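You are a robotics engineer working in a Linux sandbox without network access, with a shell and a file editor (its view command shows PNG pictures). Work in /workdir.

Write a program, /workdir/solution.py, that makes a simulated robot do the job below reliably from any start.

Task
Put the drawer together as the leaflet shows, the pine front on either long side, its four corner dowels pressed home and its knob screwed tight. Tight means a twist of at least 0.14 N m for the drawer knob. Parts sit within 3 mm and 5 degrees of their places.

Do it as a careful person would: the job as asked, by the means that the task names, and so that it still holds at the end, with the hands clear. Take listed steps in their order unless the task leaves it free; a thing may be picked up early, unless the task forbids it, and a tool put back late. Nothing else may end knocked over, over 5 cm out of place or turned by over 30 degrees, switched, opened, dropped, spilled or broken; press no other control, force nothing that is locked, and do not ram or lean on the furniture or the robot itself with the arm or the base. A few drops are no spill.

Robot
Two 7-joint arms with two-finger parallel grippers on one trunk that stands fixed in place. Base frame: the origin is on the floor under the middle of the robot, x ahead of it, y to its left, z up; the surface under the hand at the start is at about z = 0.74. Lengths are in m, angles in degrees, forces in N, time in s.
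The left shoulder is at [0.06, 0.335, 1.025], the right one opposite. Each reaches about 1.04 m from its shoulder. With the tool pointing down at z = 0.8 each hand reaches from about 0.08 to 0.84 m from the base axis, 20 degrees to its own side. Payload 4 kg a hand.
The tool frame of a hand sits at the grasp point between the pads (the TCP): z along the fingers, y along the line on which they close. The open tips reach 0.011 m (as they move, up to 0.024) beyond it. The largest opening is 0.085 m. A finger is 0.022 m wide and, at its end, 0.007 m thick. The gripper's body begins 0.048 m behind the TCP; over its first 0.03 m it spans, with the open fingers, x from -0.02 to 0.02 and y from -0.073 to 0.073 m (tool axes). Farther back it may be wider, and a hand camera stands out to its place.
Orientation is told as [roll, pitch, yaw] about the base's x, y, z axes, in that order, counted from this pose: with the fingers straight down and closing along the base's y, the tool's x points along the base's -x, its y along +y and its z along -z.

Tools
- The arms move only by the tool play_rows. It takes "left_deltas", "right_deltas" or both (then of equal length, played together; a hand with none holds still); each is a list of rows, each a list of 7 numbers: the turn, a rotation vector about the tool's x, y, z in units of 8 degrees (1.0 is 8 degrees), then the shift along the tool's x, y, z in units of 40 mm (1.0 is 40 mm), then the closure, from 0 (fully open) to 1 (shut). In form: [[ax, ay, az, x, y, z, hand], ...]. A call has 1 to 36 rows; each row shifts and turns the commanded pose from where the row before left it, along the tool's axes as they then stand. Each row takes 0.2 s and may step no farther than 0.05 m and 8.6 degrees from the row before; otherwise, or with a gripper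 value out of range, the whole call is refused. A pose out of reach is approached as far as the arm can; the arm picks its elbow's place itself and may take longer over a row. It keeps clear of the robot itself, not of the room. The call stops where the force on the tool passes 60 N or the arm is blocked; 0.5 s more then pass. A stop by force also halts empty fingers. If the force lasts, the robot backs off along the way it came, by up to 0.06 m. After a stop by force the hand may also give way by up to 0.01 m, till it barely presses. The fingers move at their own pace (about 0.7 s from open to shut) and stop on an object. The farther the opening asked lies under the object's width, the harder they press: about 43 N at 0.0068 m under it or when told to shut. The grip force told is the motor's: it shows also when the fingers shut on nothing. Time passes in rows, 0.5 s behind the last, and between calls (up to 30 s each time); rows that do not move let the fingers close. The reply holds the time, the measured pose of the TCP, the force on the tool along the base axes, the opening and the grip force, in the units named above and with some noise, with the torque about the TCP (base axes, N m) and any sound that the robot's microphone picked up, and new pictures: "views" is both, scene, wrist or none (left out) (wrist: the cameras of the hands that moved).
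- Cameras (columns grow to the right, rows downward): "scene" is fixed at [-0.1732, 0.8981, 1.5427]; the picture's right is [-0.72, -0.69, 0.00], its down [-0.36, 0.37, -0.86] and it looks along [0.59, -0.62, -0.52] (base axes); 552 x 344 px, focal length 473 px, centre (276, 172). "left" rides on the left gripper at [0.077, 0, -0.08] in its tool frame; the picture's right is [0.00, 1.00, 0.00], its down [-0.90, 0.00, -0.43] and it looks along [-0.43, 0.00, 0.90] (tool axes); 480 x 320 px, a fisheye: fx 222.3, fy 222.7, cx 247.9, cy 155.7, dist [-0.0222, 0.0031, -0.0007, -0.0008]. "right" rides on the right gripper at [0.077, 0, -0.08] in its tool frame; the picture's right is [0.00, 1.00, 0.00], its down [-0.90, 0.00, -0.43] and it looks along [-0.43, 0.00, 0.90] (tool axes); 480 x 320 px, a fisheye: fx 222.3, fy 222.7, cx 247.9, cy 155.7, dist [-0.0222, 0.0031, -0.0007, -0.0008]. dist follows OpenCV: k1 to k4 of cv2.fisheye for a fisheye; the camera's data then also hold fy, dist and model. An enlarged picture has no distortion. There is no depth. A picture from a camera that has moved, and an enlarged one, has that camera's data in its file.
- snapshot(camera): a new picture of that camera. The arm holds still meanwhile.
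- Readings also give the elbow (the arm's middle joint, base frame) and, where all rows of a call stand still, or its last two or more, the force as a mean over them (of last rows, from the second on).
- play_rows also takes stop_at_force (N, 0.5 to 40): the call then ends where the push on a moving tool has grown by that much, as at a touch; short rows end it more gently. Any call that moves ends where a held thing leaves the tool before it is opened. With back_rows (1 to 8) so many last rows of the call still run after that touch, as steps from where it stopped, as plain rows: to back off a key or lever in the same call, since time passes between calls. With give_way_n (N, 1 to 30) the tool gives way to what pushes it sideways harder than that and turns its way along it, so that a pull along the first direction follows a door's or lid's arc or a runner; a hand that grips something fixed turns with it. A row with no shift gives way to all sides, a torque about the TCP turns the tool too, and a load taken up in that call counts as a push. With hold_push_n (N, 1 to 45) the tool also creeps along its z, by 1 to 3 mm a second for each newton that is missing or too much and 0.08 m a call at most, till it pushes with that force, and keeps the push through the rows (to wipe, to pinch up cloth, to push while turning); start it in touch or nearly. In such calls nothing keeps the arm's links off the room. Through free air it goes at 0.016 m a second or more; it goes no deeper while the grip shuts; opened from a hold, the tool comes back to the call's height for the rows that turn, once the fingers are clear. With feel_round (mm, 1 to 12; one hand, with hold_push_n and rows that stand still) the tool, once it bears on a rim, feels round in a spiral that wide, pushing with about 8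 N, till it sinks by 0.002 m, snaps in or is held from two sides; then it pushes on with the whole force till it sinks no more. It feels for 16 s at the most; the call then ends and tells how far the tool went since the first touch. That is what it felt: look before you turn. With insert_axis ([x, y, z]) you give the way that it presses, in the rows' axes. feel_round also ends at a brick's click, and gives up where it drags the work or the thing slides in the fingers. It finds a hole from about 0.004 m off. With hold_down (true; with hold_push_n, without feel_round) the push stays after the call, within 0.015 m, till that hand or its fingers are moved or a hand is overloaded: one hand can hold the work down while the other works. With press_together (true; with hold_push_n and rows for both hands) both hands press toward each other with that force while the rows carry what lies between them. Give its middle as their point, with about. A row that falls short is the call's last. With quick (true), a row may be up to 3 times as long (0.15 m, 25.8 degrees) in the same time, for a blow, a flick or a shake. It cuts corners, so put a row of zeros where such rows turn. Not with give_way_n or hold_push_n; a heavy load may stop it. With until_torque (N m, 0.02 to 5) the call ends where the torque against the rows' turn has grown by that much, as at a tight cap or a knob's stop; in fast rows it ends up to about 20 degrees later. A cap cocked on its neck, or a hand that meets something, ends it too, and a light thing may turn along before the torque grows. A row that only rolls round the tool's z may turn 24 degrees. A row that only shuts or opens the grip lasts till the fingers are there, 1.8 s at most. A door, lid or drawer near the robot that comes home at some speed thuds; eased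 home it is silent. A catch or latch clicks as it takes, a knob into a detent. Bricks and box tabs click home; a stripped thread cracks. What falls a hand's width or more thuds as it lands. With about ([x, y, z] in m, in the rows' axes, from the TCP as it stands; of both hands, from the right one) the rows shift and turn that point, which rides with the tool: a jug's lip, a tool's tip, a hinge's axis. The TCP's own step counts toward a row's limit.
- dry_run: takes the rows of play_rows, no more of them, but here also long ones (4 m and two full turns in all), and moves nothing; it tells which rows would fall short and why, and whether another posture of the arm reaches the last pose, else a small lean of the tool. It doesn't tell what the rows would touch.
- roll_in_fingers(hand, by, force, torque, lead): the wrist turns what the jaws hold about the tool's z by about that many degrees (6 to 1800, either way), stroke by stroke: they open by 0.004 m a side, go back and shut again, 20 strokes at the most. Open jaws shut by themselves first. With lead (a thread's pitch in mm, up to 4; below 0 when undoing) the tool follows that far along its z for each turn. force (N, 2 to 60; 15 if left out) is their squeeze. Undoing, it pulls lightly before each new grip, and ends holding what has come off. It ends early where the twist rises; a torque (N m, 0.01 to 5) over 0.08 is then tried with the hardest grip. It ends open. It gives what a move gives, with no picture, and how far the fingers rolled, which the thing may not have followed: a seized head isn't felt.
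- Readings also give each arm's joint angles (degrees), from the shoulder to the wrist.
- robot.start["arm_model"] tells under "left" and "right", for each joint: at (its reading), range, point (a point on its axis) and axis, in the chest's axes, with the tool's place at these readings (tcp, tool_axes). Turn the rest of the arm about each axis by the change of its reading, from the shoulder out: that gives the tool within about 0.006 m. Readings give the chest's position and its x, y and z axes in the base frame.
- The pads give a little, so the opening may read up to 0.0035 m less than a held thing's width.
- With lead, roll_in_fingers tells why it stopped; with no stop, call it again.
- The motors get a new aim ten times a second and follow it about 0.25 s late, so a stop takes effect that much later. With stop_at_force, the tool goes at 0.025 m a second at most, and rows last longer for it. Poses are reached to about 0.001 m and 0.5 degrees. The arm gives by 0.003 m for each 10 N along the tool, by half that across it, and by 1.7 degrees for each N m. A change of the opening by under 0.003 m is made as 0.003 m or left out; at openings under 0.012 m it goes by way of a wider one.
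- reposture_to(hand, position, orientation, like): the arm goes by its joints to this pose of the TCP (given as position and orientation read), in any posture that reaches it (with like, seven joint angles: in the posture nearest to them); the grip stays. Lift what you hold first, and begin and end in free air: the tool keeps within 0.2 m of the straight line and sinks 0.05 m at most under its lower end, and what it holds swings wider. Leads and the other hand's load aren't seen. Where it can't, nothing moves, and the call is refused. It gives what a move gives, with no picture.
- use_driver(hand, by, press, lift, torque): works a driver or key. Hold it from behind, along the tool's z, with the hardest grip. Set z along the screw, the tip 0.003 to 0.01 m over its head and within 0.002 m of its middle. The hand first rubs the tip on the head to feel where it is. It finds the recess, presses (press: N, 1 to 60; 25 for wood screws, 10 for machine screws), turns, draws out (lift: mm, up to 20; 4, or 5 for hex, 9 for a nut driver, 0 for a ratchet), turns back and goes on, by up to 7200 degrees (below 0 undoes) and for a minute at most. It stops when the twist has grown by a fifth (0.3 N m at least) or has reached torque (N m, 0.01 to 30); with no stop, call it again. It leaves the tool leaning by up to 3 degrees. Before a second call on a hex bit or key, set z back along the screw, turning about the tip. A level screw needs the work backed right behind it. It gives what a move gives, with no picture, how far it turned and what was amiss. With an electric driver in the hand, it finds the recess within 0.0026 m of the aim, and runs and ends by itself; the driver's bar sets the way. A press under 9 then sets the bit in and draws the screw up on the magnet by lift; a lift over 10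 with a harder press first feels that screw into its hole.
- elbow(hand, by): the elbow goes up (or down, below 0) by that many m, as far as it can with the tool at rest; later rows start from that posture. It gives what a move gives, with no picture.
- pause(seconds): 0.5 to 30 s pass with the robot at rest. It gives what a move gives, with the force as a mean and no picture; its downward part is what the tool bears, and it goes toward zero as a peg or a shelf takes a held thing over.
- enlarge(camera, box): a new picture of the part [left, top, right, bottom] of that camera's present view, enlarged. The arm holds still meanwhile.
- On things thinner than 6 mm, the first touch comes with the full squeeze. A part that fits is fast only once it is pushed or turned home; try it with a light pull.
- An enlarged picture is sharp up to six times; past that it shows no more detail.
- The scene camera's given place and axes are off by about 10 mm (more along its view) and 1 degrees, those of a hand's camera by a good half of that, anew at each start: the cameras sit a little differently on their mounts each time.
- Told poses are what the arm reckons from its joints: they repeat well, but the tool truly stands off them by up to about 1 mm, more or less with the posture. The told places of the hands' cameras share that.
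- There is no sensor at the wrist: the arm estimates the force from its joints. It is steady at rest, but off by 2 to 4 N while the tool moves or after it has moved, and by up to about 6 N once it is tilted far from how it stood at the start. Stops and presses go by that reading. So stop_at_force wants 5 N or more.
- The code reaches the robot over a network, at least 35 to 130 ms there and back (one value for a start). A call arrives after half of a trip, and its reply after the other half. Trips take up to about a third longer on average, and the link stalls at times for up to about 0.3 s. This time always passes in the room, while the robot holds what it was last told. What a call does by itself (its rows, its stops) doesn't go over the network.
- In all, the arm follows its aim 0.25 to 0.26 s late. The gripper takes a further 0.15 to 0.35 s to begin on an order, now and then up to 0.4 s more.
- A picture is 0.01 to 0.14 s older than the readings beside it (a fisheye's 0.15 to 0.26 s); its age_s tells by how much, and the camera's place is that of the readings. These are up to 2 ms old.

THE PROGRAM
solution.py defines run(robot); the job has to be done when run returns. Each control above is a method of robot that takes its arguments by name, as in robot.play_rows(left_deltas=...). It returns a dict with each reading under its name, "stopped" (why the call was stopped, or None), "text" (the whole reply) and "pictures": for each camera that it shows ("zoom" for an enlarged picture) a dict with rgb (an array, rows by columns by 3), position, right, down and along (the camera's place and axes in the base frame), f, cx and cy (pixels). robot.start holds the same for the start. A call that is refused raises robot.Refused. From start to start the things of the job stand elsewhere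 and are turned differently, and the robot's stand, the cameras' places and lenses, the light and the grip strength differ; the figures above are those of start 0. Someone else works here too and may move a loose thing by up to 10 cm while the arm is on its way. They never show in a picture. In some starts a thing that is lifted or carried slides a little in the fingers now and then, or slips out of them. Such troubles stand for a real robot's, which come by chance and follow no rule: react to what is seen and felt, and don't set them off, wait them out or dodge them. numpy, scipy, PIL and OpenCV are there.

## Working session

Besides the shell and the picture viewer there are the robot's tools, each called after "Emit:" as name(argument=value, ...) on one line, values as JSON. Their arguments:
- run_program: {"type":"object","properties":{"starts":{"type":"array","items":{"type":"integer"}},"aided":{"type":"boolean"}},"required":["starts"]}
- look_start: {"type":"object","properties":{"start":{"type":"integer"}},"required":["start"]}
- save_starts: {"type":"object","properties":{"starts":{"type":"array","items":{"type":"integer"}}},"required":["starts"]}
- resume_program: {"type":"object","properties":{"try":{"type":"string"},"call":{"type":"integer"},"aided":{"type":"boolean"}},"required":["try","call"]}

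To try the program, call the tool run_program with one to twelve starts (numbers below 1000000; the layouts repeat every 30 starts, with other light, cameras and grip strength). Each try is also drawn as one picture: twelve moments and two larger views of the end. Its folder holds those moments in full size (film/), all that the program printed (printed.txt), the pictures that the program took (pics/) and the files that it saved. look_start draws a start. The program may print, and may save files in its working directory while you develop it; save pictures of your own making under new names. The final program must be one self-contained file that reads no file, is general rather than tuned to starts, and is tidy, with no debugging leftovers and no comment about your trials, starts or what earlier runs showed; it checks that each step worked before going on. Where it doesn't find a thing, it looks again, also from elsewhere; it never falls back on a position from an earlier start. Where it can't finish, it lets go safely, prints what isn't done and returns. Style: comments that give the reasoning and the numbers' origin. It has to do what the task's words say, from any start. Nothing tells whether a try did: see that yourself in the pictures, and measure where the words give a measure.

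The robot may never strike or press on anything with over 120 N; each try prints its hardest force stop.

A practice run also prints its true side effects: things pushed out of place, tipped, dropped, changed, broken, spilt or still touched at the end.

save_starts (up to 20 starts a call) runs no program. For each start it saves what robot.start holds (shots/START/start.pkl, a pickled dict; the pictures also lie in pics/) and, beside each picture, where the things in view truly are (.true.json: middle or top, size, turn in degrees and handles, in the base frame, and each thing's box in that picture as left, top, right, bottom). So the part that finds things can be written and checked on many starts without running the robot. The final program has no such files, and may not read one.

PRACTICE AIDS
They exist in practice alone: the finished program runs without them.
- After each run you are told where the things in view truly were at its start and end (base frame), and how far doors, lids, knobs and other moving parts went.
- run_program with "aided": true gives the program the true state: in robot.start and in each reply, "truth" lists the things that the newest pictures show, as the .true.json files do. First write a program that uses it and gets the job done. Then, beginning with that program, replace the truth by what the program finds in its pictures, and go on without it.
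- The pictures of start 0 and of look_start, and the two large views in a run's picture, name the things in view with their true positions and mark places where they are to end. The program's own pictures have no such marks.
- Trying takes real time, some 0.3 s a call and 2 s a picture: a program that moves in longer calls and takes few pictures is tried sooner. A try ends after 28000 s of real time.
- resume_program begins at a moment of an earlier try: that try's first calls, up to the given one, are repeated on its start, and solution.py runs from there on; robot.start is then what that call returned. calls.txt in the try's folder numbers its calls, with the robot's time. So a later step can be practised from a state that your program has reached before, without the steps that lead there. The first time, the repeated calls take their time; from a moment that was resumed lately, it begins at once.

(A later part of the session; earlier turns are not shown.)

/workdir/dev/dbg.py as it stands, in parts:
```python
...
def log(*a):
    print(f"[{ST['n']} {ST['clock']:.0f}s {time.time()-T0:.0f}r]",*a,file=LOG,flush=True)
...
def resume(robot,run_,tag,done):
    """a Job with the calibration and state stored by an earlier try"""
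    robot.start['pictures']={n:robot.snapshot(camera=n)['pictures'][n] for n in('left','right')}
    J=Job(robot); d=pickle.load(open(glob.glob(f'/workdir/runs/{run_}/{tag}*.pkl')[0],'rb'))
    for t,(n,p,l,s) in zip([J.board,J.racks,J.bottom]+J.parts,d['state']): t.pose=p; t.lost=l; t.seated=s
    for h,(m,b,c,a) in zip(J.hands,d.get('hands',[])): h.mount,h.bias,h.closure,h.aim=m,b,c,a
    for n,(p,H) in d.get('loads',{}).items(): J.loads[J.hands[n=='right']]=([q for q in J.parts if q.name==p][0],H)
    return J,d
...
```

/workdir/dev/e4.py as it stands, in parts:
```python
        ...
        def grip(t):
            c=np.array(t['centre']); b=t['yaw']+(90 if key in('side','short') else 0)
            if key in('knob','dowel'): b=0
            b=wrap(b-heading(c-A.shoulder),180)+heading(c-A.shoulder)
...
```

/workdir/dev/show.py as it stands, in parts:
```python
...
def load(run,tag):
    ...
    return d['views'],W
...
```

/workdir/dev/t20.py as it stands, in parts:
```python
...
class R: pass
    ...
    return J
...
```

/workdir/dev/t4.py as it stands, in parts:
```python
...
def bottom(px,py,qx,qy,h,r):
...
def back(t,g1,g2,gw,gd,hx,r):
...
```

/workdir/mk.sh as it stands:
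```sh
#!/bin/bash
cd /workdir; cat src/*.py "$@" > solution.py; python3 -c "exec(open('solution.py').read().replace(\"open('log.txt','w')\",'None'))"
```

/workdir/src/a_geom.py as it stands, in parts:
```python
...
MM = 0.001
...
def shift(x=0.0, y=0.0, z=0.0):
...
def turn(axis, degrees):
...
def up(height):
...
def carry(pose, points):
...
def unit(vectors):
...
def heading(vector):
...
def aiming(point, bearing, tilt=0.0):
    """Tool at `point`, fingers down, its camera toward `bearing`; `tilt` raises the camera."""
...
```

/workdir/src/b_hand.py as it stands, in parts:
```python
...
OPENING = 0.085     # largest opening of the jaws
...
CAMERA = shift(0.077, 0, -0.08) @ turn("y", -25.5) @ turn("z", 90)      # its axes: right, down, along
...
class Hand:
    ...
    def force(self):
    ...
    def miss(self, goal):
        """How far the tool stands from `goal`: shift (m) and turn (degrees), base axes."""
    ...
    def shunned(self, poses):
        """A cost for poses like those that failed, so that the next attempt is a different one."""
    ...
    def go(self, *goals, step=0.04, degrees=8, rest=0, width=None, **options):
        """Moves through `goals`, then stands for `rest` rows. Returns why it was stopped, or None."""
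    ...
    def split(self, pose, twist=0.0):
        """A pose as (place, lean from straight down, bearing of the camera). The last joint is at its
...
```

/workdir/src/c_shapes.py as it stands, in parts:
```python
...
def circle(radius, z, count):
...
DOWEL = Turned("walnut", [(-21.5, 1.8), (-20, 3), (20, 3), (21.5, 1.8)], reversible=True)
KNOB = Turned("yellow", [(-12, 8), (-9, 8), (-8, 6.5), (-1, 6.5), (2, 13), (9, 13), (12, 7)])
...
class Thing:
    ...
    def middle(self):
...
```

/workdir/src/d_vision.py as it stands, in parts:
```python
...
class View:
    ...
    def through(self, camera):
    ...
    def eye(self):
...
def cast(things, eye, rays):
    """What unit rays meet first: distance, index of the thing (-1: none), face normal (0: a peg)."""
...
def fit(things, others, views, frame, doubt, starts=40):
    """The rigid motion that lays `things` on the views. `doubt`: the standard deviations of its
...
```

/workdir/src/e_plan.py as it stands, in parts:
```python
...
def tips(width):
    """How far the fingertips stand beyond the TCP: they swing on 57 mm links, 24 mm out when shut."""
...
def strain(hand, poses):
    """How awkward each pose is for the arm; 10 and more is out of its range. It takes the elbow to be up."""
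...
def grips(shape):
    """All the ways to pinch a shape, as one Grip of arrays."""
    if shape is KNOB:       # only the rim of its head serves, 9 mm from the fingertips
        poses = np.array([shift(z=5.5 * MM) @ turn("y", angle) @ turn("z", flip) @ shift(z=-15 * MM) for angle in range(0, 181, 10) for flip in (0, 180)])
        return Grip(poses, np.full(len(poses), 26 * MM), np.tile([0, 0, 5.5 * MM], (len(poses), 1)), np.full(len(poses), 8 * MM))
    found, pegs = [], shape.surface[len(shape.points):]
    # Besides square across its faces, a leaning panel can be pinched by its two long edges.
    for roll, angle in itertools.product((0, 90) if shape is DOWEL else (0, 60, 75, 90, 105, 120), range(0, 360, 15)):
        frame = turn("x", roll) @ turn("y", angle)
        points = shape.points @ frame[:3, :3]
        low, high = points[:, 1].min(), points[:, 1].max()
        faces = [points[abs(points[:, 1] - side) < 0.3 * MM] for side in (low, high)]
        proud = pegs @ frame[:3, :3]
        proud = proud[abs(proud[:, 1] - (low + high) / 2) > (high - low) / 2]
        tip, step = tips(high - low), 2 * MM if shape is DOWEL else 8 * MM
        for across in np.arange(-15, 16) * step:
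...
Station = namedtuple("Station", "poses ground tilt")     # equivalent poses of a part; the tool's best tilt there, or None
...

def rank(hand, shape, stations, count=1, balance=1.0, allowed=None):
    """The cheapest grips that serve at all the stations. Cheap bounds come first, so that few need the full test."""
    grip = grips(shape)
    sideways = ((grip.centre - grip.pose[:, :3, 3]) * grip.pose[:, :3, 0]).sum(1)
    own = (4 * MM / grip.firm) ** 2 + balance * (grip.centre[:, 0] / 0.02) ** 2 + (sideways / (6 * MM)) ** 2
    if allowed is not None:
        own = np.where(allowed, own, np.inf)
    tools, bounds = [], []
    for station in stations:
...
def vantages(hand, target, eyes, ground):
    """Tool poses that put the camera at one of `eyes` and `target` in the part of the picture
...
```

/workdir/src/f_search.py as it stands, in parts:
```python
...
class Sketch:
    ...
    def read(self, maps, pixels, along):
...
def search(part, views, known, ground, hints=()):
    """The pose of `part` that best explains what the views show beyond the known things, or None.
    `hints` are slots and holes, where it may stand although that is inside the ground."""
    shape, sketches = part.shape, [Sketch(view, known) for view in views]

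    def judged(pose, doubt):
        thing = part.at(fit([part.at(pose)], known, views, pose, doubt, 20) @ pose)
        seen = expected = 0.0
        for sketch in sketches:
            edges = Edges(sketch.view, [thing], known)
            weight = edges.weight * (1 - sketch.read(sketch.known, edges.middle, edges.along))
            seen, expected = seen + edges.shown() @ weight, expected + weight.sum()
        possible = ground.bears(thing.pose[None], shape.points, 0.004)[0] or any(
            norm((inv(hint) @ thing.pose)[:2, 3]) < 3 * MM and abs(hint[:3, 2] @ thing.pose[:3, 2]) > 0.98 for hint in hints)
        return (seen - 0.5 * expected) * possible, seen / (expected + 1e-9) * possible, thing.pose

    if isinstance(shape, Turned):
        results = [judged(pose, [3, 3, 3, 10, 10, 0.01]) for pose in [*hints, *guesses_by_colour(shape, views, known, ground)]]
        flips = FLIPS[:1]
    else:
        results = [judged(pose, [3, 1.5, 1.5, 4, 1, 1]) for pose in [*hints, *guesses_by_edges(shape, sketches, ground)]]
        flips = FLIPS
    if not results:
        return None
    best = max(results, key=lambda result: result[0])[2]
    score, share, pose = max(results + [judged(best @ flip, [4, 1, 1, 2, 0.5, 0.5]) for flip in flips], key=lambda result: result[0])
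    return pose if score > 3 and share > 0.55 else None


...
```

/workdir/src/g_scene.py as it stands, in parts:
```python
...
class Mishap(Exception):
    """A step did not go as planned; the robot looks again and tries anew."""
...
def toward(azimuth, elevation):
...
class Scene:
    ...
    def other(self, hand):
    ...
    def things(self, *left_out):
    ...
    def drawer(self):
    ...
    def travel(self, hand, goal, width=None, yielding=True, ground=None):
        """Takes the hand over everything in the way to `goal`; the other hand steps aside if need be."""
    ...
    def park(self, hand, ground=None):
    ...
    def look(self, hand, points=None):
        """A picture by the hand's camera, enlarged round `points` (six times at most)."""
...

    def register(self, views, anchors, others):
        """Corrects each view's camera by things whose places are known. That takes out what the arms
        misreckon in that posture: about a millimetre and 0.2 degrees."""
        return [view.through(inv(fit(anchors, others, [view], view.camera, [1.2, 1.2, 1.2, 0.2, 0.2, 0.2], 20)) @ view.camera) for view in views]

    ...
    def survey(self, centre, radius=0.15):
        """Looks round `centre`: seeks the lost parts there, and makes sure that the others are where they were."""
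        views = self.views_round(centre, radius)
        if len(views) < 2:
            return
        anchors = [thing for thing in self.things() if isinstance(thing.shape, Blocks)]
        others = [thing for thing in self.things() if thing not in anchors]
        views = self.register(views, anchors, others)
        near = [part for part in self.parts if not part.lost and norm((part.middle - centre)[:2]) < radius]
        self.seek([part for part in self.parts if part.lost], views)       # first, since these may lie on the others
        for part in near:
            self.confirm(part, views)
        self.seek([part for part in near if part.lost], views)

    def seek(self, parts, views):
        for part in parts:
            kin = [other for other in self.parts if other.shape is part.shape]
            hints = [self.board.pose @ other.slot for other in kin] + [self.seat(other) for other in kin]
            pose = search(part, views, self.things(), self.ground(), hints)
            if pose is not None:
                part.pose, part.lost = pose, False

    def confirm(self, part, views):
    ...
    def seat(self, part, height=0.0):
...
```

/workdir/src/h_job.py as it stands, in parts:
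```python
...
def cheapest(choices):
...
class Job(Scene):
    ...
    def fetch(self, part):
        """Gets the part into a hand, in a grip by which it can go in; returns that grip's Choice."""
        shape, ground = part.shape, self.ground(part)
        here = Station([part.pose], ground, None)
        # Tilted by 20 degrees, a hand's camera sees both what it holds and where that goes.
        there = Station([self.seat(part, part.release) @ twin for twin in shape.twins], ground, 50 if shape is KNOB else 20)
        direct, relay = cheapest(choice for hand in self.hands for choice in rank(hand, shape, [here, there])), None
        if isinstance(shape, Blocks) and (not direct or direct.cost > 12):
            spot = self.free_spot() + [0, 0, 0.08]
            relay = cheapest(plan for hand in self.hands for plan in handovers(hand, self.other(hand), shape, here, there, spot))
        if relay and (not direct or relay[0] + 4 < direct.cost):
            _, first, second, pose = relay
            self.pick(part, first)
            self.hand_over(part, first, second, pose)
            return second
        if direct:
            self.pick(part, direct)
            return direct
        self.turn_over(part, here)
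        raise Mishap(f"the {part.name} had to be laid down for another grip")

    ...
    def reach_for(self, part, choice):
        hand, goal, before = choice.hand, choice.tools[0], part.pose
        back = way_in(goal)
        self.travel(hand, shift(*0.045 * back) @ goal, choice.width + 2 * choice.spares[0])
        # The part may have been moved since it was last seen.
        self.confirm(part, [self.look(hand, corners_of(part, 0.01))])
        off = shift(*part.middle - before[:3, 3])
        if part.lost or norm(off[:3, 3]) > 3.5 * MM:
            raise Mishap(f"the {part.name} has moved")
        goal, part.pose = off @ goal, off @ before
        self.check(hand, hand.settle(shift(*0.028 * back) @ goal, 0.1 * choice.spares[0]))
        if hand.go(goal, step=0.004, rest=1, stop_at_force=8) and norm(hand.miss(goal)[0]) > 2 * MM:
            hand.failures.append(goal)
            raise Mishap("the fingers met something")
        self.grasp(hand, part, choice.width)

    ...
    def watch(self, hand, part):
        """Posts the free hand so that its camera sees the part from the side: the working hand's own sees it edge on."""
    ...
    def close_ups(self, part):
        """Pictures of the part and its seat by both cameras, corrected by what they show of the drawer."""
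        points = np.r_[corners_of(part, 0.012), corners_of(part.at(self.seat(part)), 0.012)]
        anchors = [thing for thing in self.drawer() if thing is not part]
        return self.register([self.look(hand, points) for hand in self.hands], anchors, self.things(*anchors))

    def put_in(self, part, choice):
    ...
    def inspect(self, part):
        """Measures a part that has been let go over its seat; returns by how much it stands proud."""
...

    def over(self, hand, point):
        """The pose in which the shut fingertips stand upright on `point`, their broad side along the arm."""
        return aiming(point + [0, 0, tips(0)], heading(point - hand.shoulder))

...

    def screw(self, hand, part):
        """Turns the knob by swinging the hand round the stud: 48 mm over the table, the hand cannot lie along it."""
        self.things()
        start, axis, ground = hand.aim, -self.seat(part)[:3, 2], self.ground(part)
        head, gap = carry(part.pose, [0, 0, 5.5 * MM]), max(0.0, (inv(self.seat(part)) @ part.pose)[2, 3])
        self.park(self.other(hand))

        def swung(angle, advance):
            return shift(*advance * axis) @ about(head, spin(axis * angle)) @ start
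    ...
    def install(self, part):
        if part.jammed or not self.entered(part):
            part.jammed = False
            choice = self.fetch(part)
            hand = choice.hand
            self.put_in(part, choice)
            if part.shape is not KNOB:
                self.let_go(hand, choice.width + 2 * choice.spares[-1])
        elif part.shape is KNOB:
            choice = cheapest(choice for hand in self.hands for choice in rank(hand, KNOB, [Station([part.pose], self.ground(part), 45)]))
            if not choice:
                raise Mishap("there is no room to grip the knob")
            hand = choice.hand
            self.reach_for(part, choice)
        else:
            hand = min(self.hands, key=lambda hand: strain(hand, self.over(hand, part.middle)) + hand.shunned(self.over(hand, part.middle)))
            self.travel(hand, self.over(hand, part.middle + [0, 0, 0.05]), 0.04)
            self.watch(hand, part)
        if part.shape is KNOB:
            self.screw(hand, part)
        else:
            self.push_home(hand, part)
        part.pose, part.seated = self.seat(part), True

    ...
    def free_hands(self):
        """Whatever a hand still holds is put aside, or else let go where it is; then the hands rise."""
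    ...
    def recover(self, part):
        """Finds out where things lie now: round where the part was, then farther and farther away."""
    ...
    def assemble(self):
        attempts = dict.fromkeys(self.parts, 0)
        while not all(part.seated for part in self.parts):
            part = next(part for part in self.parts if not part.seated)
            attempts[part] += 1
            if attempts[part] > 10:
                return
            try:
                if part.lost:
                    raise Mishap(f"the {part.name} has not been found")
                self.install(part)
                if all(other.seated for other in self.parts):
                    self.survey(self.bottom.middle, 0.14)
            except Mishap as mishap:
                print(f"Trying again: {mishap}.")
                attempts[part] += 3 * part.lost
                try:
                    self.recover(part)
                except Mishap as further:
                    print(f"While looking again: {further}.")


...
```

View /workdir/pics/m1.png

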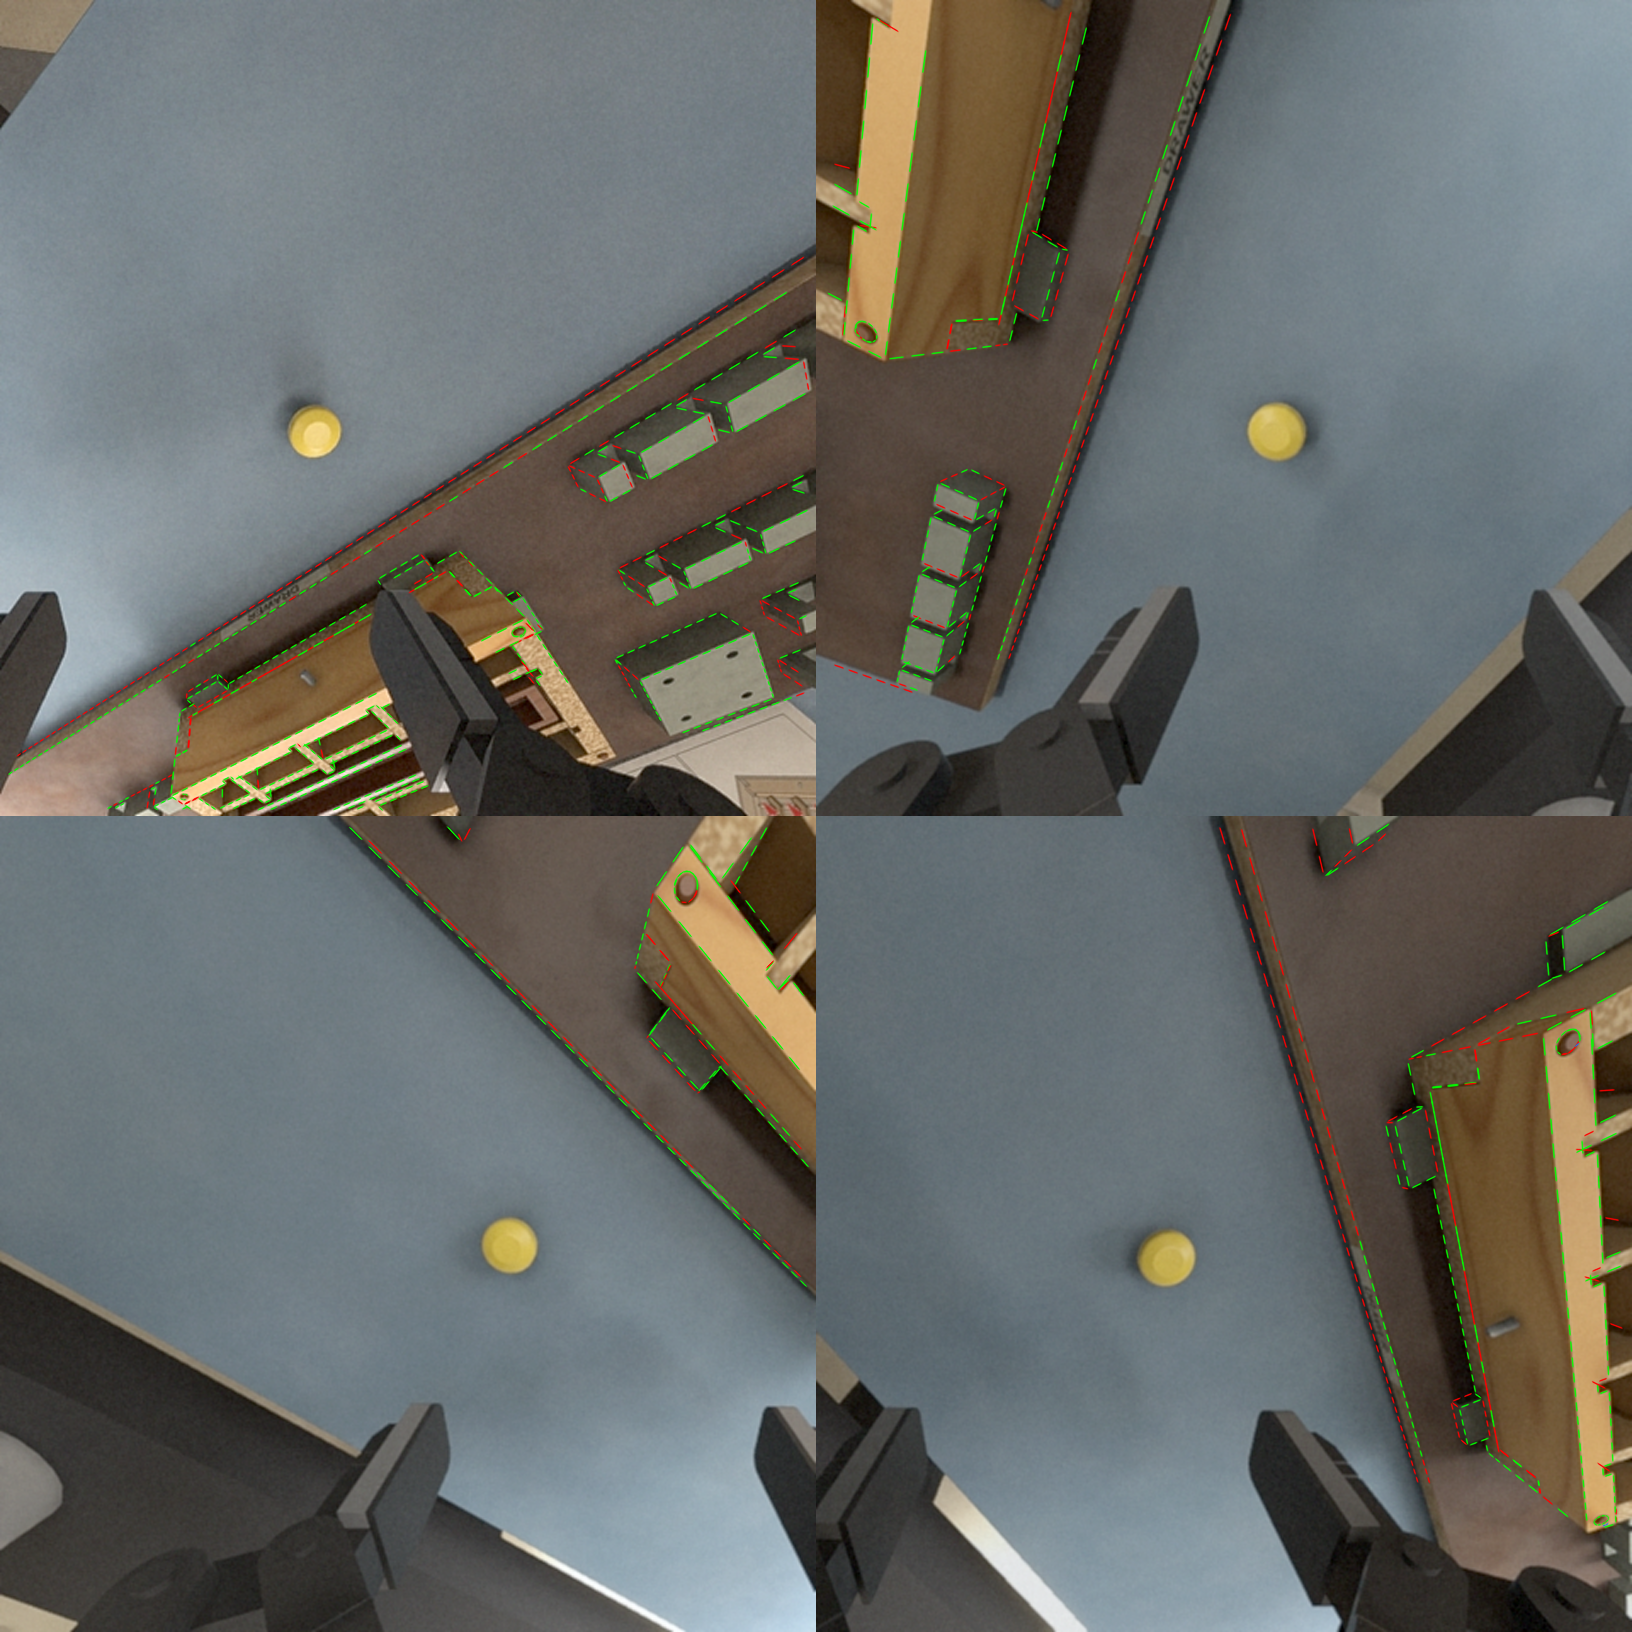

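```bash
cd /workdir && python3 - <<'EOF'
def sub(f,a,b,n=1):
    s=open(f).read(); assert s.count(a)==n,(f,a,s.count(a)); open(f,'w').write(s.replace(a,b))
E,F,G,H='src/e_plan.py','src/f_search.py','src/g_scene.py','src/h_job.py'
sub(E,'itertools.product((0, 90) if shape is DOWEL else','itertools.product([0] if shape is DOWEL else')
sub(E,'''def rank(hand, shape''','''def lying(part, ground, tilt=None):
    """The station at which a part is now. The grips of a round one are listed for one azimuth only."""
    twins = [turn("z", angle) for angle in range(0, 360, 15)] if isinstance(part.shape, Turned) else [np.eye(4)]
    return Station([part.pose @ twin for twin in twins], ground, tilt)


def rank(hand, shape''')
sub(H,'here = Station([part.pose], ground, None)','here = lying(part, ground)')
sub(H,'[Station([part.pose], self.ground(part), 45)]','[lying(part, self.ground(part), 45)]')
sub(H,'''        hand, goal, before = choice.hand, choice.tools[0], part.pose
''','''        hand, goal = choice.hand, choice.tools[0]
        before = part.pose = goal @ inv(choice.grip)
''')
# search: returns the share too; resting attitudes of the knob
sub(F,'''    """The pose of `part` that best explains what the views show beyond the known things, or None.
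''','''    """The pose of `part` that best explains what the views show beyond the known things, and the share of its edges seen.
''')
sub(F,'''        return None
    best = max(results''','''        return None, 0.0
    best = max(results''')
sub(F,'    return pose if score > 3 and share > 0.55 else None','    return pose, share * (score > 3 or share < 0.55)')
sub(G,'''            pose = search(part, views, self.things(), self.ground(), hints)
            if pose is not None:
                part.pose, part.lost = pose, False
''','''            pose, share = search(part, views, self.things(), self.ground(), hints)
            if isinstance(part.shape, Turned) and share > 0.35:      # too small to show well in wide pictures
                slants = np.array([toward(azimuth, elevation) for azimuth in range(0, 360, 20) for elevation in (45, 60, 75)])
                slants = slants[cast(self.things(), pose[:3, 3] + [0, 0, 3 * MM], slants)[1] < 0]
                closer = self.view_from(pose[:3, 3], 0.03, slants, [0, 0, -0.1])
                pose, share = search(part, views + closer, self.things(), self.ground(), hints)
            if share > 0.55:
                part.pose, part.lost = pose, False
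''')
s=open(G).read(); a=s.index('    def register(self'); b=s.index('        near = [part for part')
s=s[:a]+'''    def register(self, views, anchors, doubt):
        """Corrects each view's camera by things whose places are known. That takes out what the arms
        misreckon in that posture: `doubt` mm, and a sixth as many degrees."""
        others = self.things(*anchors)
        return [view.through(inv(fit(anchors, others, [view], view.camera, [doubt] * 3 + [doubt / 6] * 3, 20)) @ view.camera) for view in views]

    def view_from(self, centre, radius, slants, favoured):
        """A list with an enlarged picture of a region, taken from one of the directions `slants`
        by the hand that gets there best; it is empty if neither does."""
        ground, options = self.ground(), []
        for hand in self.hands if len(slants) else []:
            poses, cost = vantages(hand, centre, centre + max(0.2, 1.9 * radius) * slants, ground)
            cost += norm(poses[:, :3, 3] - hand.aim[:3, 3], axis=1) - 30 * unit((poses @ CAMERA)[:, :3, 3] - centre) @ favoured
            options += [(cost.min(), hand, poses[cost.argmin()])] if len(cost) else []
        if not options:
            return []
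        _, hand, pose = min(options, key=lambda option: option[0])
        if norm((self.other(hand).aim[:3, 3] - centre)[:2]) < radius + 0.08:       # it would hide things
            self.park(self.other(hand))
        self.travel(hand, pose, OPENING, ground=ground)
        return [self.look(hand, centre + np.vstack([circle(radius, z, 12) for z in (-0.01, min(radius / 2, 0.045))]))]

    def survey(self, centre, radius=0.15):
        """Looks at a region from four sides: seeks the lost parts there, and makes sure that the others are where they were."""
        views = []
        for azimuth in (180, 270, 0, 90):
            slants = np.array([toward(azimuth + aside, elevation) for elevation in (50, 60, 70, 80) for aside in (-25, 0, 25)])
            views += self.view_from(centre, radius, slants, toward(azimuth, 55))
        if len(views) < 2:
            return
        # The board's own edges lie in its shadow, which would mislead.
        views = self.register(views, [thing for thing in self.things(self.board) if isinstance(thing.shape, Blocks)], 0.6)
'''+s[b:]
open(G,'w').write(s)
sub(H,'''        anchors = [thing for thing in self.drawer() if thing is not part]
        return self.register([self.look(hand, points) for hand in self.hands], anchors, self.things(*anchors))
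''','''        return self.register([self.look(hand, points) for hand in self.hands], [thing for thing in self.drawer() if thing is not part], 1.2)
''')
s=open(H).read(); a=s.index('    def over(self'); b=s.index('    def screw(')
s=s[:a]+'''    def presser(self, point):
        """The hand that presses best on `point`, and the pose in which its shut fingertips stand upright there."""
        goals = [(hand, aiming(point + [0, 0, tips(0)], heading(point - hand.shoulder))) for hand in self.hands]
        return cheapest((strain(hand, up(0.02) @ goal) + hand.shunned(goal) + 6 * norm(hand.aim[:3, 3] - point), hand, goal) for hand, goal in goals)[1:]

    def press(self, hand, goal, force):
        """Pushes straight down at `goal`, in steps, until the force is reached or something snaps."""
        self.travel(hand, up(0.008) @ goal, 0.0)
        unloaded, hand.heard = hand.force[2], ""
        hand.go(up(-0.025) @ goal, step=0.002, stop_at_force=8)
        for _ in range(25):
            missing, off = force - (hand.force[2] - unloaded), hand.miss(goal)[0] * [1, 1, 0]
            if missing < 1.5 or "snap" in hand.heard or norm(off) > 7 * MM:
                break
            # The arm gives by 0.3 to 0.8 mm a newton, and as it gives the fingertips creep outward, which is taken back.
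            if hand.go(shift(*-off) @ up(-np.clip(0.35 * MM * missing, MM, 6 * MM)) @ hand.aim, step=0.003, rest=1):
                break
        hand.go(up(0.025) @ goal, step=0.01, rest=2)

    def push_home(self, part):
        """Presses on the part until it is home: a dowel snaps in, the others are a loose fit."""
        for _ in range(3):
            proud = self.inspect(part)
            if proud < (0.5 if part.shape is DOWEL else 1.3) * MM and (part.shape is not DOWEL or part.pressed):
                return
            top = carry(part.pose, part.shape.points)
            top = top[top[:, 2] > top[:, 2].max() - 0.5 * MM].mean(0)
            hand, goal = self.presser(top + 0.25 * (part.middle - top) * [1, 1, 0])
            # Push fits take up to 45 N, the reading may be 6 N off, and the robot stops at 60 N.
            self.press(hand, goal, 56 if part.shape is DOWEL else 18)
            part.pressed = True
            if "snap" in hand.heard:
                return
            hand.go(hand.aim, width=0.04)
            self.watch(hand, part)
        if self.inspect(part) > (0.5 if part.shape is DOWEL else 2) * MM:
            part.jammed = part.shape is not DOWEL
            raise Mishap(f"the {part.name} is not home")

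'''+s[b:]
open(H,'w').write(s)
sub(H,'''            hand = min(self.hands, key=lambda hand: strain(hand, self.over(hand, part.middle)) + hand.shunned(self.over(hand, part.middle)))
            self.travel(hand, self.over(hand, part.middle + [0, 0, 0.05]), 0.04)
''','''            hand, goal = self.presser(part.middle + [0, 0, 0.05])
            self.travel(hand, goal, 0.04)
''')
sub(H,'self.push_home(hand, part)','self.push_home(part)')
sub(H,'''                attempts[part] += 3 * part.lost
                try:
                    self.recover(part)
''','''                try:
                    self.recover(part)
                    attempts[part] += 3 * part.lost
''')
EOF
./mk.sh dev/dbg.py
cat > dev/t23.py <<'EOF'
exec(open('/workdir/dev/t20.py').read().split("if 't20'")[0])
def layout(n):
    r=R(); r.start=pickle.load(open(f'/workdir/shots/{n}/start.pkl','rb')); J=Job(r)
    T=[t for c in ('left','right','scene') for t in json.load(open(f'/workdir/shots/{n}/pics/000_{c}.true.json'))['things']]
    l=max([t['centre'] for t in T if 'long' in t['name']],key=lambda c:c[1]); D=shift(l[0]-.055,l[1]+.16,.764)
    for t in (J.board,J.racks,J.bottom): t.pose=D
    for p in J.parts:
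        p.pose=D@p.slot
        for t in T:
            if p.name in('trough','knob','back') and p.name in t['name']: p.pose=shift(*t['centre'])@turn('z',t['yaw'])
    return J
if 't23' in sys.argv[0]:
  for n in range(30):
    J=layout(n); out=[]
    for p in J.parts:
        if p.shape in(KNOB,DOWEL):
            g=J.ground(p); here=lying(p,g); there=Station([J.seat(p,p.release)@t for t in p.shape.twins],g,50 if p.shape is KNOB else 20)
            c=cheapest(c for h in J.hands for c in rank(h,p.shape,[here,there]))
            if p.shape is DOWEL:
                pt=J.seat(p)[:3,3]+[0,0,.022]; s=min(strain(h,up(.02)@aiming(pt+[0,0,.024],heading(pt-h.shoulder))) for h in J.hands)
                out.append(f"{c.cost:.1f}{c.hand.name[0]}/{s:.1f}" if c else 'NONE')
            else: out.append(f"knob {((p.middle-J.bottom.middle)*1e3).round()[:2]} "+(f"{c.cost:.1f}{c.hand.name[0]} th{np.degrees(np.arccos(-c.grip[2,2])):.0f} {np.array(c.spares)*1e3}" if c else 'NONE'))
        p.pose=J.seat(p); p.seated=True
    print(n,J.bottom.middle[:2],*out)
EOF
time python3 dev/t23.py
```

```text
0 [0.61 0.06] 0.9l/0.0 1.1l/5.1 1.1l/1.0 0.9l/0.0 knob [-70. 160.] 1.2l th40 [7. 7.]
1 [0.61 0.06] 0.9l/0.0 1.1l/5.1 1.1l/1.0 0.9l/0.0 knob [-26. 169.] 2.5l th40 [4. 7.]
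2 [ 0.61 -0.04] 1.1l/0.0 1.3l/1.3 1.1l/3.9 0.9l/0.0 knob [-70. 160.] 1.3l th40 [7. 7.]
3 [ 0.61 -0.04] 1.1l/0.0 1.3l/1.3 1.1l/3.9 0.9l/0.0 knob [-70. 160.] 1.3l th40 [7. 7.]
4 [0.56 0.06] 0.9l/0.0 0.9l/0.8 0.9l/0.0 0.9l/0.0 knob [-35. 160.] 3.9l th40 [7. 7.]
5 [0.61 0.01] 1.0l/0.0 1.1l/2.6 1.1l/2.0 0.9l/0.0 knob [-82. 148.] 1.2l th40 [7. 7.]
6 [0.61 0.01] 1.0l/0.0 1.1l/2.6 1.1l/2.0 0.9l/0.0 knob [-70. 160.] 1.2l th40 [7. 7.]
7 [ 0.56 -0.04] 1.1l/0.0 1.1l/0.0 0.9l/0.5 0.9l/0.0 knob [-16. 153.] 3.0l th40 [7. 7.]
8 [0.61 0.06] 0.9l/0.0 1.1l/5.1 1.1l/1.0 0.9l/0.0 knob [-85. 152.] 1.2l th40 [7. 7.]
9 [0.56 0.01] 1.0l/0.0 1.1l/0.2 0.9l/0.1 0.9l/0.0 knob [-55. 147.] 3.7l th40 [7. 7.]
10 [0.61 0.01] 1.0l/0.0 1.1l/2.6 1.1l/2.0 0.9l/0.0 knob [-70. 160.] 1.2l th40 [7. 7.]
11 [0.56 0.01] 1.0l/0.0 1.1l/0.2 0.9l/0.1 0.9l/0.0 knob [-70. 160.] 3.6l th40 [7. 7.]
12 [ 0.61 -0.04] 1.1l/0.0 1.3l/1.3 1.1l/3.9 0.9l/0.0 knob [-18. 149.] 2.3l th40 [7. 7.]
13 [0.61 0.11] 0.9l/0.0 1.1l/9.6 1.0l/0.5 0.9l/0.0 knob [-70. 160.] 1.5l th40 [7. 7.]
14 [0.61 0.06] 0.9l/0.0 1.1l/5.1 1.1l/1.0 0.9l/0.0 knob [-70. 160.] 1.2l th40 [7. 7.]
15 [ 0.61 -0.09] 1.1r/0.0 2.3r/0.7 1.1l/7.6 0.9l/0.0 knob [-70. 160.] 1.6l th40 [7. 7.]
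16 [0.61 0.11] 0.9l/0.0 1.1l/9.6 1.0l/0.5 0.9l/0.0 knob [-33. 162.] 3.3l th40 [7. 7.]
17 [0.61 0.01] 1.0l/0.0 1.1l/2.6 1.1l/2.0 0.9l/0.0 knob [-70. 160.] 1.2l th40 [7. 7.]
18 [ 0.56 -0.04] 1.1l/0.0 1.1l/0.0 0.9l/0.5 0.9l/0.0 knob [-70. 160.] 3.2l th40 [7. 7.]
19 [0.61 0.11] 0.9l/0.0 1.1l/9.6 1.0l/0.5 0.9l/0.0 knob [-29. 162.] 3.3l th40 [7. 7.]
20 [0.61 0.01] 1.0l/0.0 1.1l/2.6 1.1l/2.0 0.9l/0.0 knob [-70. 160.] 1.2l th40 [7. 7.]
21 [0.56 0.11] 0.9l/0.0 0.9l/2.4 0.9l/0.0 0.9l/0.0 knob [-70. 160.] 4.4l th40 [7. 7.]
22 [0.61 0.01] 1.0l/0.0 1.1l/2.6 1.1l/2.0 0.9l/0.0 knob [-16. 152.] 2.0l th40 [7. 7.]
23 [0.61 0.01] 1.0l/0.0 1.1l/2.6 1.1l/2.0 0.9l/0.0 knob [-70. 160.] 1.2l th40 [7. 7.]
24 [0.61 0.06] 0.9l/0.0 1.1l/5.1 1.1l/1.0 0.9l/0.0 knob [-70. 160.] 1.2l th40 [7. 7.]
25 [0.56 0.11] 0.9l/0.0 0.9l/2.4 0.9l/0.0 0.9l/0.0 knob [-42. 143.] 4.4l th40 [7. 7.]
26 [0.61 0.01] 1.0l/0.0 1.1l/2.6 1.1l/2.0 0.9l/0.0 knob [-61. 164.] 2.8l th30 [7. 7.]
27 [0.61 0.01] 1.0l/0.0 1.1l/2.6 1.1l/2.0 0.9l/0.0 knob [-70. 160.] 1.2l th40 [7. 7.]
28 [0.61 0.06] 0.9l/0.0 1.1l/5.1 1.1l/1.0 0.9l/0.0 knob [-70. 160.] 1.2l th40 [7. 7.]
29 [0.56 0.06] 0.9l/0.0 0.9l/0.8 0.9l/0.0 0.9l/0.0 knob [-47. 155.] 3.9l th40 [7. 7.]
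real	1m12.209s
user	1m22.821s
sys	0m4.015s
```

```bash
cd /workdir && sed -n '535,540p' runs/032_start1/calls.txt | cut -c1-200; grep -h pressed runs/032_start*/log.txt | sed 's/[0-9.]*:-\?[0-9]*,-\?[0-9]*,//g' | cut -c1-150; grep -n "blocked" runs/032_start1/*.txt | cut -c1-300
cat > dev/p3.py <<'EOF'
def run(robot):
    try:
        J,d=resume(robot,'032_start1','d056',0)
        t=J.parts[-2]; t.pose,t.seated=J.seat(t),True
        J.assemble(); J.free_hands()
        for h in J.hands: J.park(h)
        print([p.name for p in J.parts if not p.seated])
    except Exception: log(traceback.format_exc()); print(traceback.format_exc()[-600:])
EOF
./mk.sh dev/dbg.py dev/p3.py
```

```text
535 964.8 s play_rows
536 964.9 s enlarge
537 965.1 s enlarge
538 969.8 s play_rows
539 969.9 s enlarge
540 971.1 s play_rows
[213 427s 457r]   pressed heard: snap  -1 -0 7 16 22 30 38 44 1 [34. 52. -7. 60.  6. 69. -3.]
[249 481s 535r]   pressed heard: snap  0 1 8 14 20 25 31 0 [ 31.  78.   0.   2.  -0. 100.   0.]
[275 536s 603r]   pressed   -2 -0 5 12 19 25 31 38 0 1 [ 28.  62.  12.  38. -10.  81.   4.]
[310 590s 682r]   pressed heard: snap  2 2 8 16 24 30 38 45 -1 [ 29.  57.  36.  55. -31.  76.  17.]
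[351 653s 761r]   pressed heard: snap  2 2 10 21 29 38 -0 [ 40.  41.  36.  89. -27.  59.  23.]
[217 430s 429r]   pressed heard: snap  1 3 10 16 22 0 [41. 56.  0. 51. -0. 73.  1.]
[250 476s 478r]   pressed heard: snap  1 1 0 1 1 [ 35.  74.  17.   2. -18.  98.   2.]
[272 524s 535r]   pressed heard: snap  2 1 8 14 21 26 34 -1 [22. 58.  5. 46. -4. 76.  2.]
[303 576s 622r]   pressed heard: snap  0 2 10 16 23 30 37 44 0 [ 33.  60.  41.  50. -35.  80.  16.]
[335 627s 683r]   pressed heard: snap  1 4 12 20 0 [ 46.  45.  41.  85. -31.  62.  25.]
runs/032_start1/log.txt:105:[274 534s 600r]    stop right stopped in row 3 (right hand): the arm was blocked (hand on something outsi F [ 0.  -0.1  0.4] w 0.0
```

Emit:
resume_program(try="runs/032_start1", call=537, aided=true)

```text
start 1: the program ran to its end; ended at 1846 s after 339 calls; force stops 0; side effects: none; picture: runs/033_start1/film.png
truly, at the start (base frame, m): drawer side middle [0.75, 0.375, 0.782], turned -90.0 degrees; drawer side middle [0.75, 0.327, 0.782], turned 90.0 degrees; drawer back middle [0.67, -0.18, 0.782], turned 0.0 degrees; pine drawer front middle [0.67, -0.25, 0.779], turned 0.0 degrees; long divider middle [0.67, -0.1, 0.78], turned 0.0 degrees; long divider middle [0.67, -0.138, 0.78], turned 0.0 degrees; short divider middle [0.585, 0.375, 0.78], turned -90.0 degrees; short divider middle [0.585, 0.337, 0.78], turned -90.0 degrees; short divider middle [0.585, 0.299, 0.78], turned -90.0 degrees; short divider middle [0.585, 0.261, 0.78], turned -90.0 degrees; pencil trough middle [0.757, 0.038, 0.764], turned 88.0 degrees; drawer knob middle [0.589, 0.229, 0.767], turned 77.0 degrees; drawer bottom middle [0.615, 0.06, 0.764], turned -90.0 degrees; drawer board middle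 [0.67, 0.06, 0.756], turned -90.0 degrees
truly, at the end (base frame, m): drawer side middle [0.614, 0.169, 0.788], turned -90.0 degrees; drawer side middle [0.616, -0.049, 0.788], turned 90.0 degrees; drawer back middle [0.679, 0.06, 0.788], turned 90.0 degrees; pine drawer front middle [0.545, 0.059, 0.788], turned -90.0 degrees; long divider middle [0.645, 0.06, 0.786], turned 91.0 degrees; long divider middle [0.585, 0.059, 0.786], turned 91.0 degrees; short divider middle [0.614, 0.136, 0.786], turned -89.0 degrees; short divider middle [0.615, 0.086, 0.786], turned -89.0 degrees; short divider middle [0.615, 0.034, 0.786], turned -89.0 degrees; short divider middle [0.616, -0.016, 0.786], turned -89.0 degrees; pencil trough middle [0.615, 0.061, 0.801], turned -90.0 degrees; drawer knob middle [0.533, 0.059, 0.788], turned 90.0 degrees; walnut dowel middle [0.552, -0.05, 0.792], turned 173.0 degrees; walnut dowel middle [0.68, -0.049, 0.792], turned 171.0 degrees
Trying again: the knob is not tight.
Trying again: the knob has moved.
Trying again: the knob has moved.
While looking again: the left arm cannot get there.
Trying again: the knob has not been found.
Trying again: the knob has moved.
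Trying again: the knob has moved.
While looking again: the left arm cannot get there.
Trying again: the knob has not been found.
Trying again: the knob has moved.
Trying again: the knob has moved.
Trying again: the knob has moved.
['knob']
```

```bash
cd /workdir; head -75 runs/033_start1/log.txt | cut -c1-200; grep -c . runs/033_start1/log.txt
```

```text
[0 0s 1030r] INSTALL knob [588.3 228.9 766.9] x[100   0   0] z[  0  -1 100]
[0 0s 1030r]  pick cost 1.7 w26 [7. 7.] grip [-9.6  0.  17. ] x[-77   0 -64] z[ 64   0 -77] | left [593.1 237.2 783.9] lean[-34.3  20. ] b60 left [510.9  59.7 797.9] lean[  0.2 -50. ] b0
[2 972s 1035r]   confirm knob  [ 1.1 -0.8 -0.1 -0.3 -0.8 -0. ] [22. 53.] 
[6 978s 1041r]   grasp 25.6 [-1.1  2.2  1.8]
[10 994s 1058r]   watch right [ 467.6 -124.5  867.8] lean[ 59.1 -10.4] b80
[12 994s 1060r]   sight [ 1.3 -0.6 -1.4 -0.1 -0.5  0.1] [48. 40.] rel seat [-26.2   0.5   1.8] d001_sight
[16 997s 1065r]   sight [-0.   0.7  0.1 -0.8  1.3  0.2] [43. 48.] rel seat [-15.6  -1.2  -0.2] d002_sight
[22 1009s 1097r] range -30 40 0.004333558210033228
[26 1020s 1137r] stroke 70 -0.07 -0.06 [-3.6 -0.8 -0.3] 25.6 16.0
[30 1030s 1159r] stroke 140 0.01 0.02 [ 0.2 -0.6 -0.6] 25.3 18.1
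[34 1039s 1181r] stroke 210 -0.07 -0.07 [-0.2 -0.6  0.2] 25.6 17.4
[38 1049s 1204r] stroke 280 0.02 0.02 [-0.2 -0.3 -0.4] 25.6 18.1
[42 1059s 1226r] stroke 350 0.04 0.04 [ 0.1 -0.5  0.7] 25.6 17.6
[46 1069s 1247r] stroke 420 0.0 0.01 [ 1.9 -1.6  0.1] 25.6 17.2
[50 1078s 1266r] stroke 490 -0.0 -0.0 [ 0.2 -0.5  0. ] 25.6 17.1
[54 1088s 1288r] stroke 560 -0.0 0.01 [-0.5 -1.6 -0.4] 25.6 17.6
[58 1098s 1310r] stroke 630 0.06 0.06 [ 0.  -1.1  0.3] 25.6 17.3
[62 1108s 1331r] stroke 700 0.01 0.02 [-0.1 -0.6 -0.5] 25.6 17.4
[66 1118s 1354r] stroke 770 0.0 0.01 [-0.6 -0.7 -0.5] 25.3 18.2
[70 1128s 1378r] stroke 840 0.01 0.02 [-1.3 -2.6  0.8] 25.6 18.1
[74 1138s 1400r] stroke 910 -0.02 -0.02 [-0.3 -0.4 -0.1] 25.6 17.7
[78 1148s 1419r] stroke 980 -0.01 -0.0 [-0.2 -2.5  0.4] 25.6 17.9
[82 1157s 1442r] stroke 1050 0.08 0.09 [-0.7 -2.8  1.4] 25.6 17.6
[86 1167s 1469r] stroke 1120 0.15 0.16 [-1.  -1.9  0.3] 25.6 17.9
[90 1177s 1490r] stroke 1190 0.07 0.08 [-0.8 -2.  -0.4] 25.6 17.2
[94 1187s 1515r] stroke 1260 0.1 0.11 [-0.4 -1.4 -0.5] 25.6 17.7
[98 1197s 1538r] stroke 1330 0.02 0.02 [ 0.2 -0.5  0. ] 25.6 17.5
[102 1206s 1560r] stroke 1400 -0.0 0.01 [-0.2 -2.  -0.1] 25.3 18.8
[106 1216s 1585r] stroke 1470 -0.08 -0.06 [ 0.4 -2.4 -0.5] 25.6 17.1
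[110 1226s 1608r] stroke 1540 -0.03 -0.03 [ 0.3  0.1 -0.2] 25.6 17.0
[114 1236s 1629r] stroke 1610 0.07 0.08 [-1.6 -2.   0.3] 25.6 18.3
[118 1246s 1652r] stroke 1680 0.01 0.02 [ 0.5 -1.3 -0.1] 25.6 17.8
[122 1256s 1672r] stroke 1750 -0.0 -0.0 [ 0.  -0.8  0. ] 25.6 17.7
[126 1266s 1692r] stroke 1820 0.08 0.09 [-0.2 -2.   1. ] 25.6 18.2
[130 1276s 1714r] stroke 1890 -0.06 -0.06 [ 0.  -0.7 -0.1] 25.6 16.3
[134 1285s 1736r] stroke 1960 0.02 0.03 [-0.3 -1.8 -0.1] 25.6 17.6
[138 1296s 1760r] stroke 2030 0.15 0.15 [-0.3 -0.5  0.4] 25.3 17.7
[142 1305s 1782r] stroke 2100 0.05 0.06 [-0.4 -1.2 -0.2] 25.6 17.8
[146 1315s 1807r] stroke 2170 0.17 0.17 [1.3 0.1 0.9] 25.3 17.3
[150 1325s 1834r] stroke 2240 0.3 0.28 [-1.4  3.   1.1] 25.3 18.0
[154 1335s 1859r] stroke 2310 0.18 0.17 [-1.1  2.7 -0.7] 25.3 17.1
[158 1344s 1887r] stroke 2380 0.13 0.11 [0.4 2.8 0.1] 25.3 17.7
[162 1354s 1911r] stroke 2450 0.21 0.2 [-1.8  2.   0.2] 25.3 17.5
[166 1364s 1936r] stroke 2520 0.13 0.12 [-1.4  2.9 -0.6] 25.6 17.8
[170 1374s 1959r] stroke 2590 0.16 0.15 [0.3 1.8 0.6] 25.3 15.8
[174 1384s 1983r] stroke 2660 0.38 0.36 [-1.9  3.1  0.8] 25.3 16.8
[178 1394s 2007r] stroke 2730 0.11 0.1 [-1.   1.9  0.3] 25.3 17.2
[182 1403s 2030r] stroke 2800 0.07 0.07 [-0.7  0.4  0.1] 25.3 16.9
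[186 1414s 2056r] stroke 2870 0.04 0.02 [-0.4  2.5  0.4] 25.3 17.6
[190 1425s 2064r]   watch right [ 478.3 -124.4  868.2] lean[ 59.1 -10.4] b80
[192 1425s 2065r]   inspect 0.4 [-0.2 -0.1  0.3 -0.   0.9 -0.7] [61.16, 0.46] d003_inspect
[192 1425s 2065r] RECOVER knob Mishap('the knob is not tight')
[194 1429s 2067r]  survey [532.5  59.7 764.3]
[202 1450s 2082r]     left hand SHORT: row 1 [ 44.  37.  21.  88. -15.  58. -79.]
[202 1450s 2082r]     elbow left [ 66.  49.  64.  89. -46.  71. -54.] [ 44.  37.  21.  88. -15.  58. -79.] [ 0.6 -0.6  0.2 -0.   0.  -0.1]
[203 1450s 2083r]   register [-0.6  0.1 -0.4  0.  -0.1 -0.2] [-0.2  0.  -0.2  0.1  0.1 -0.3] [-0.2  0.  -0.4  0.  -0.1 -0.4] [-0.2  0.7  0.1 -0.1 -0.1 -0.4]
[203 1450s 2084r]   confirm knob LOST [ 0.  0.  0. -0.  0. -0.] [108.  54.] 
[205 1460s 2103r]   seek knob ('[532.3  59.6 787.3] x[ 14   0 -99] z[-99  -3 -14]', [69.51, 0.6]) d004_seek
[205 1460s 2103r] INSTALL knob [532.3  59.6 787.3] x[ 14   0 -99] z[-99  -3 -14]
[205 1460s 2104r]  pick cost 0.5 w26 [7.] grip [-13.   0.  13.] x[-50   0 -87] z[ 87   0 -50] | left [517.6  59.3 798.3] lean[  0.7 -38. ] b2
[207 1471s 2110r]   confirm knob LOST [ 0.  0.  0. -0.  0.  0.] [51. 22.] d005_confirm
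[207 1471s 2110r] RECOVER knob Mishap('the knob has moved')
[208 1473s 2111r]  survey [532.3  59.6 764.3]
[218 1498s 2144r]   seek knob ('[532.   59.7 788.5] x[-11   0 -99] z[-99   1  11]', [69.53, 0.65]) d006_seek
[218 1498s 2144r] INSTALL knob [532.   59.7 788.5] x[-11   0 -99] z[-99   1  11]
[218 1498s 2144r]  pick cost 0.5 w26 [7.] grip [-9.6  0.  17. ] x[-77   0 -64] z[ 64   0 -77] | left [516.2  59.9 799.9] lean[ -0.4 -43.9] b-0
[220 1513s 2152r]     left hand SHORT: row 1 [ 64.  38.  22. 124. -63. -21.  17.]
[220 1513s 2152r]     elbow left [ 84.  47.  52. 124.  14.  -9. -67.] [ 64.  38.  22. 124. -63. -21.  17.] [-0.1 -0.2 -0.2  0.   0.   0. ]
[221 1513s 2153r]   confirm knob LOST [ 0.  0.  0. -0. -0. -0.] [31. 37.] d007_confirm
[221 1513s 2153r] RECOVER knob Mishap('the knob has moved')
[222 1515s 2154r]  survey [532.   59.7 764.3]
[223 1521s 2158r]     left hand SHORT: row 18 (row 18: joint 6, 7 at its end (1 is at the shoulder); short by 0.004 m and 6.0 degrees) [  -6.   89. -117.  105.  -87. -117.  175.]
[224 1522s 2159r]     left hand SHORT: row 1 [  -7.   86. -114.  105.  -89. -114.  175.]
[224 1522s 2159r]     elbow left [  -6.   89. -117.  105.  -87. -117.  175.] [  -7.   86. -114.  105.  -89. -114.  175.] [-0.2 -0.1  0.2  0.2 -0.1 -0. ]
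[224 1522s 2159r]   UNWIND left [466.  126.4 865.3] lean[0. 0.] b-120 [ 11.1 -15.1   9.4  -2.4 -10.2  28.2] [  -7.   86. -114.  105.  -89. -114.  175.] 0.0
157
```

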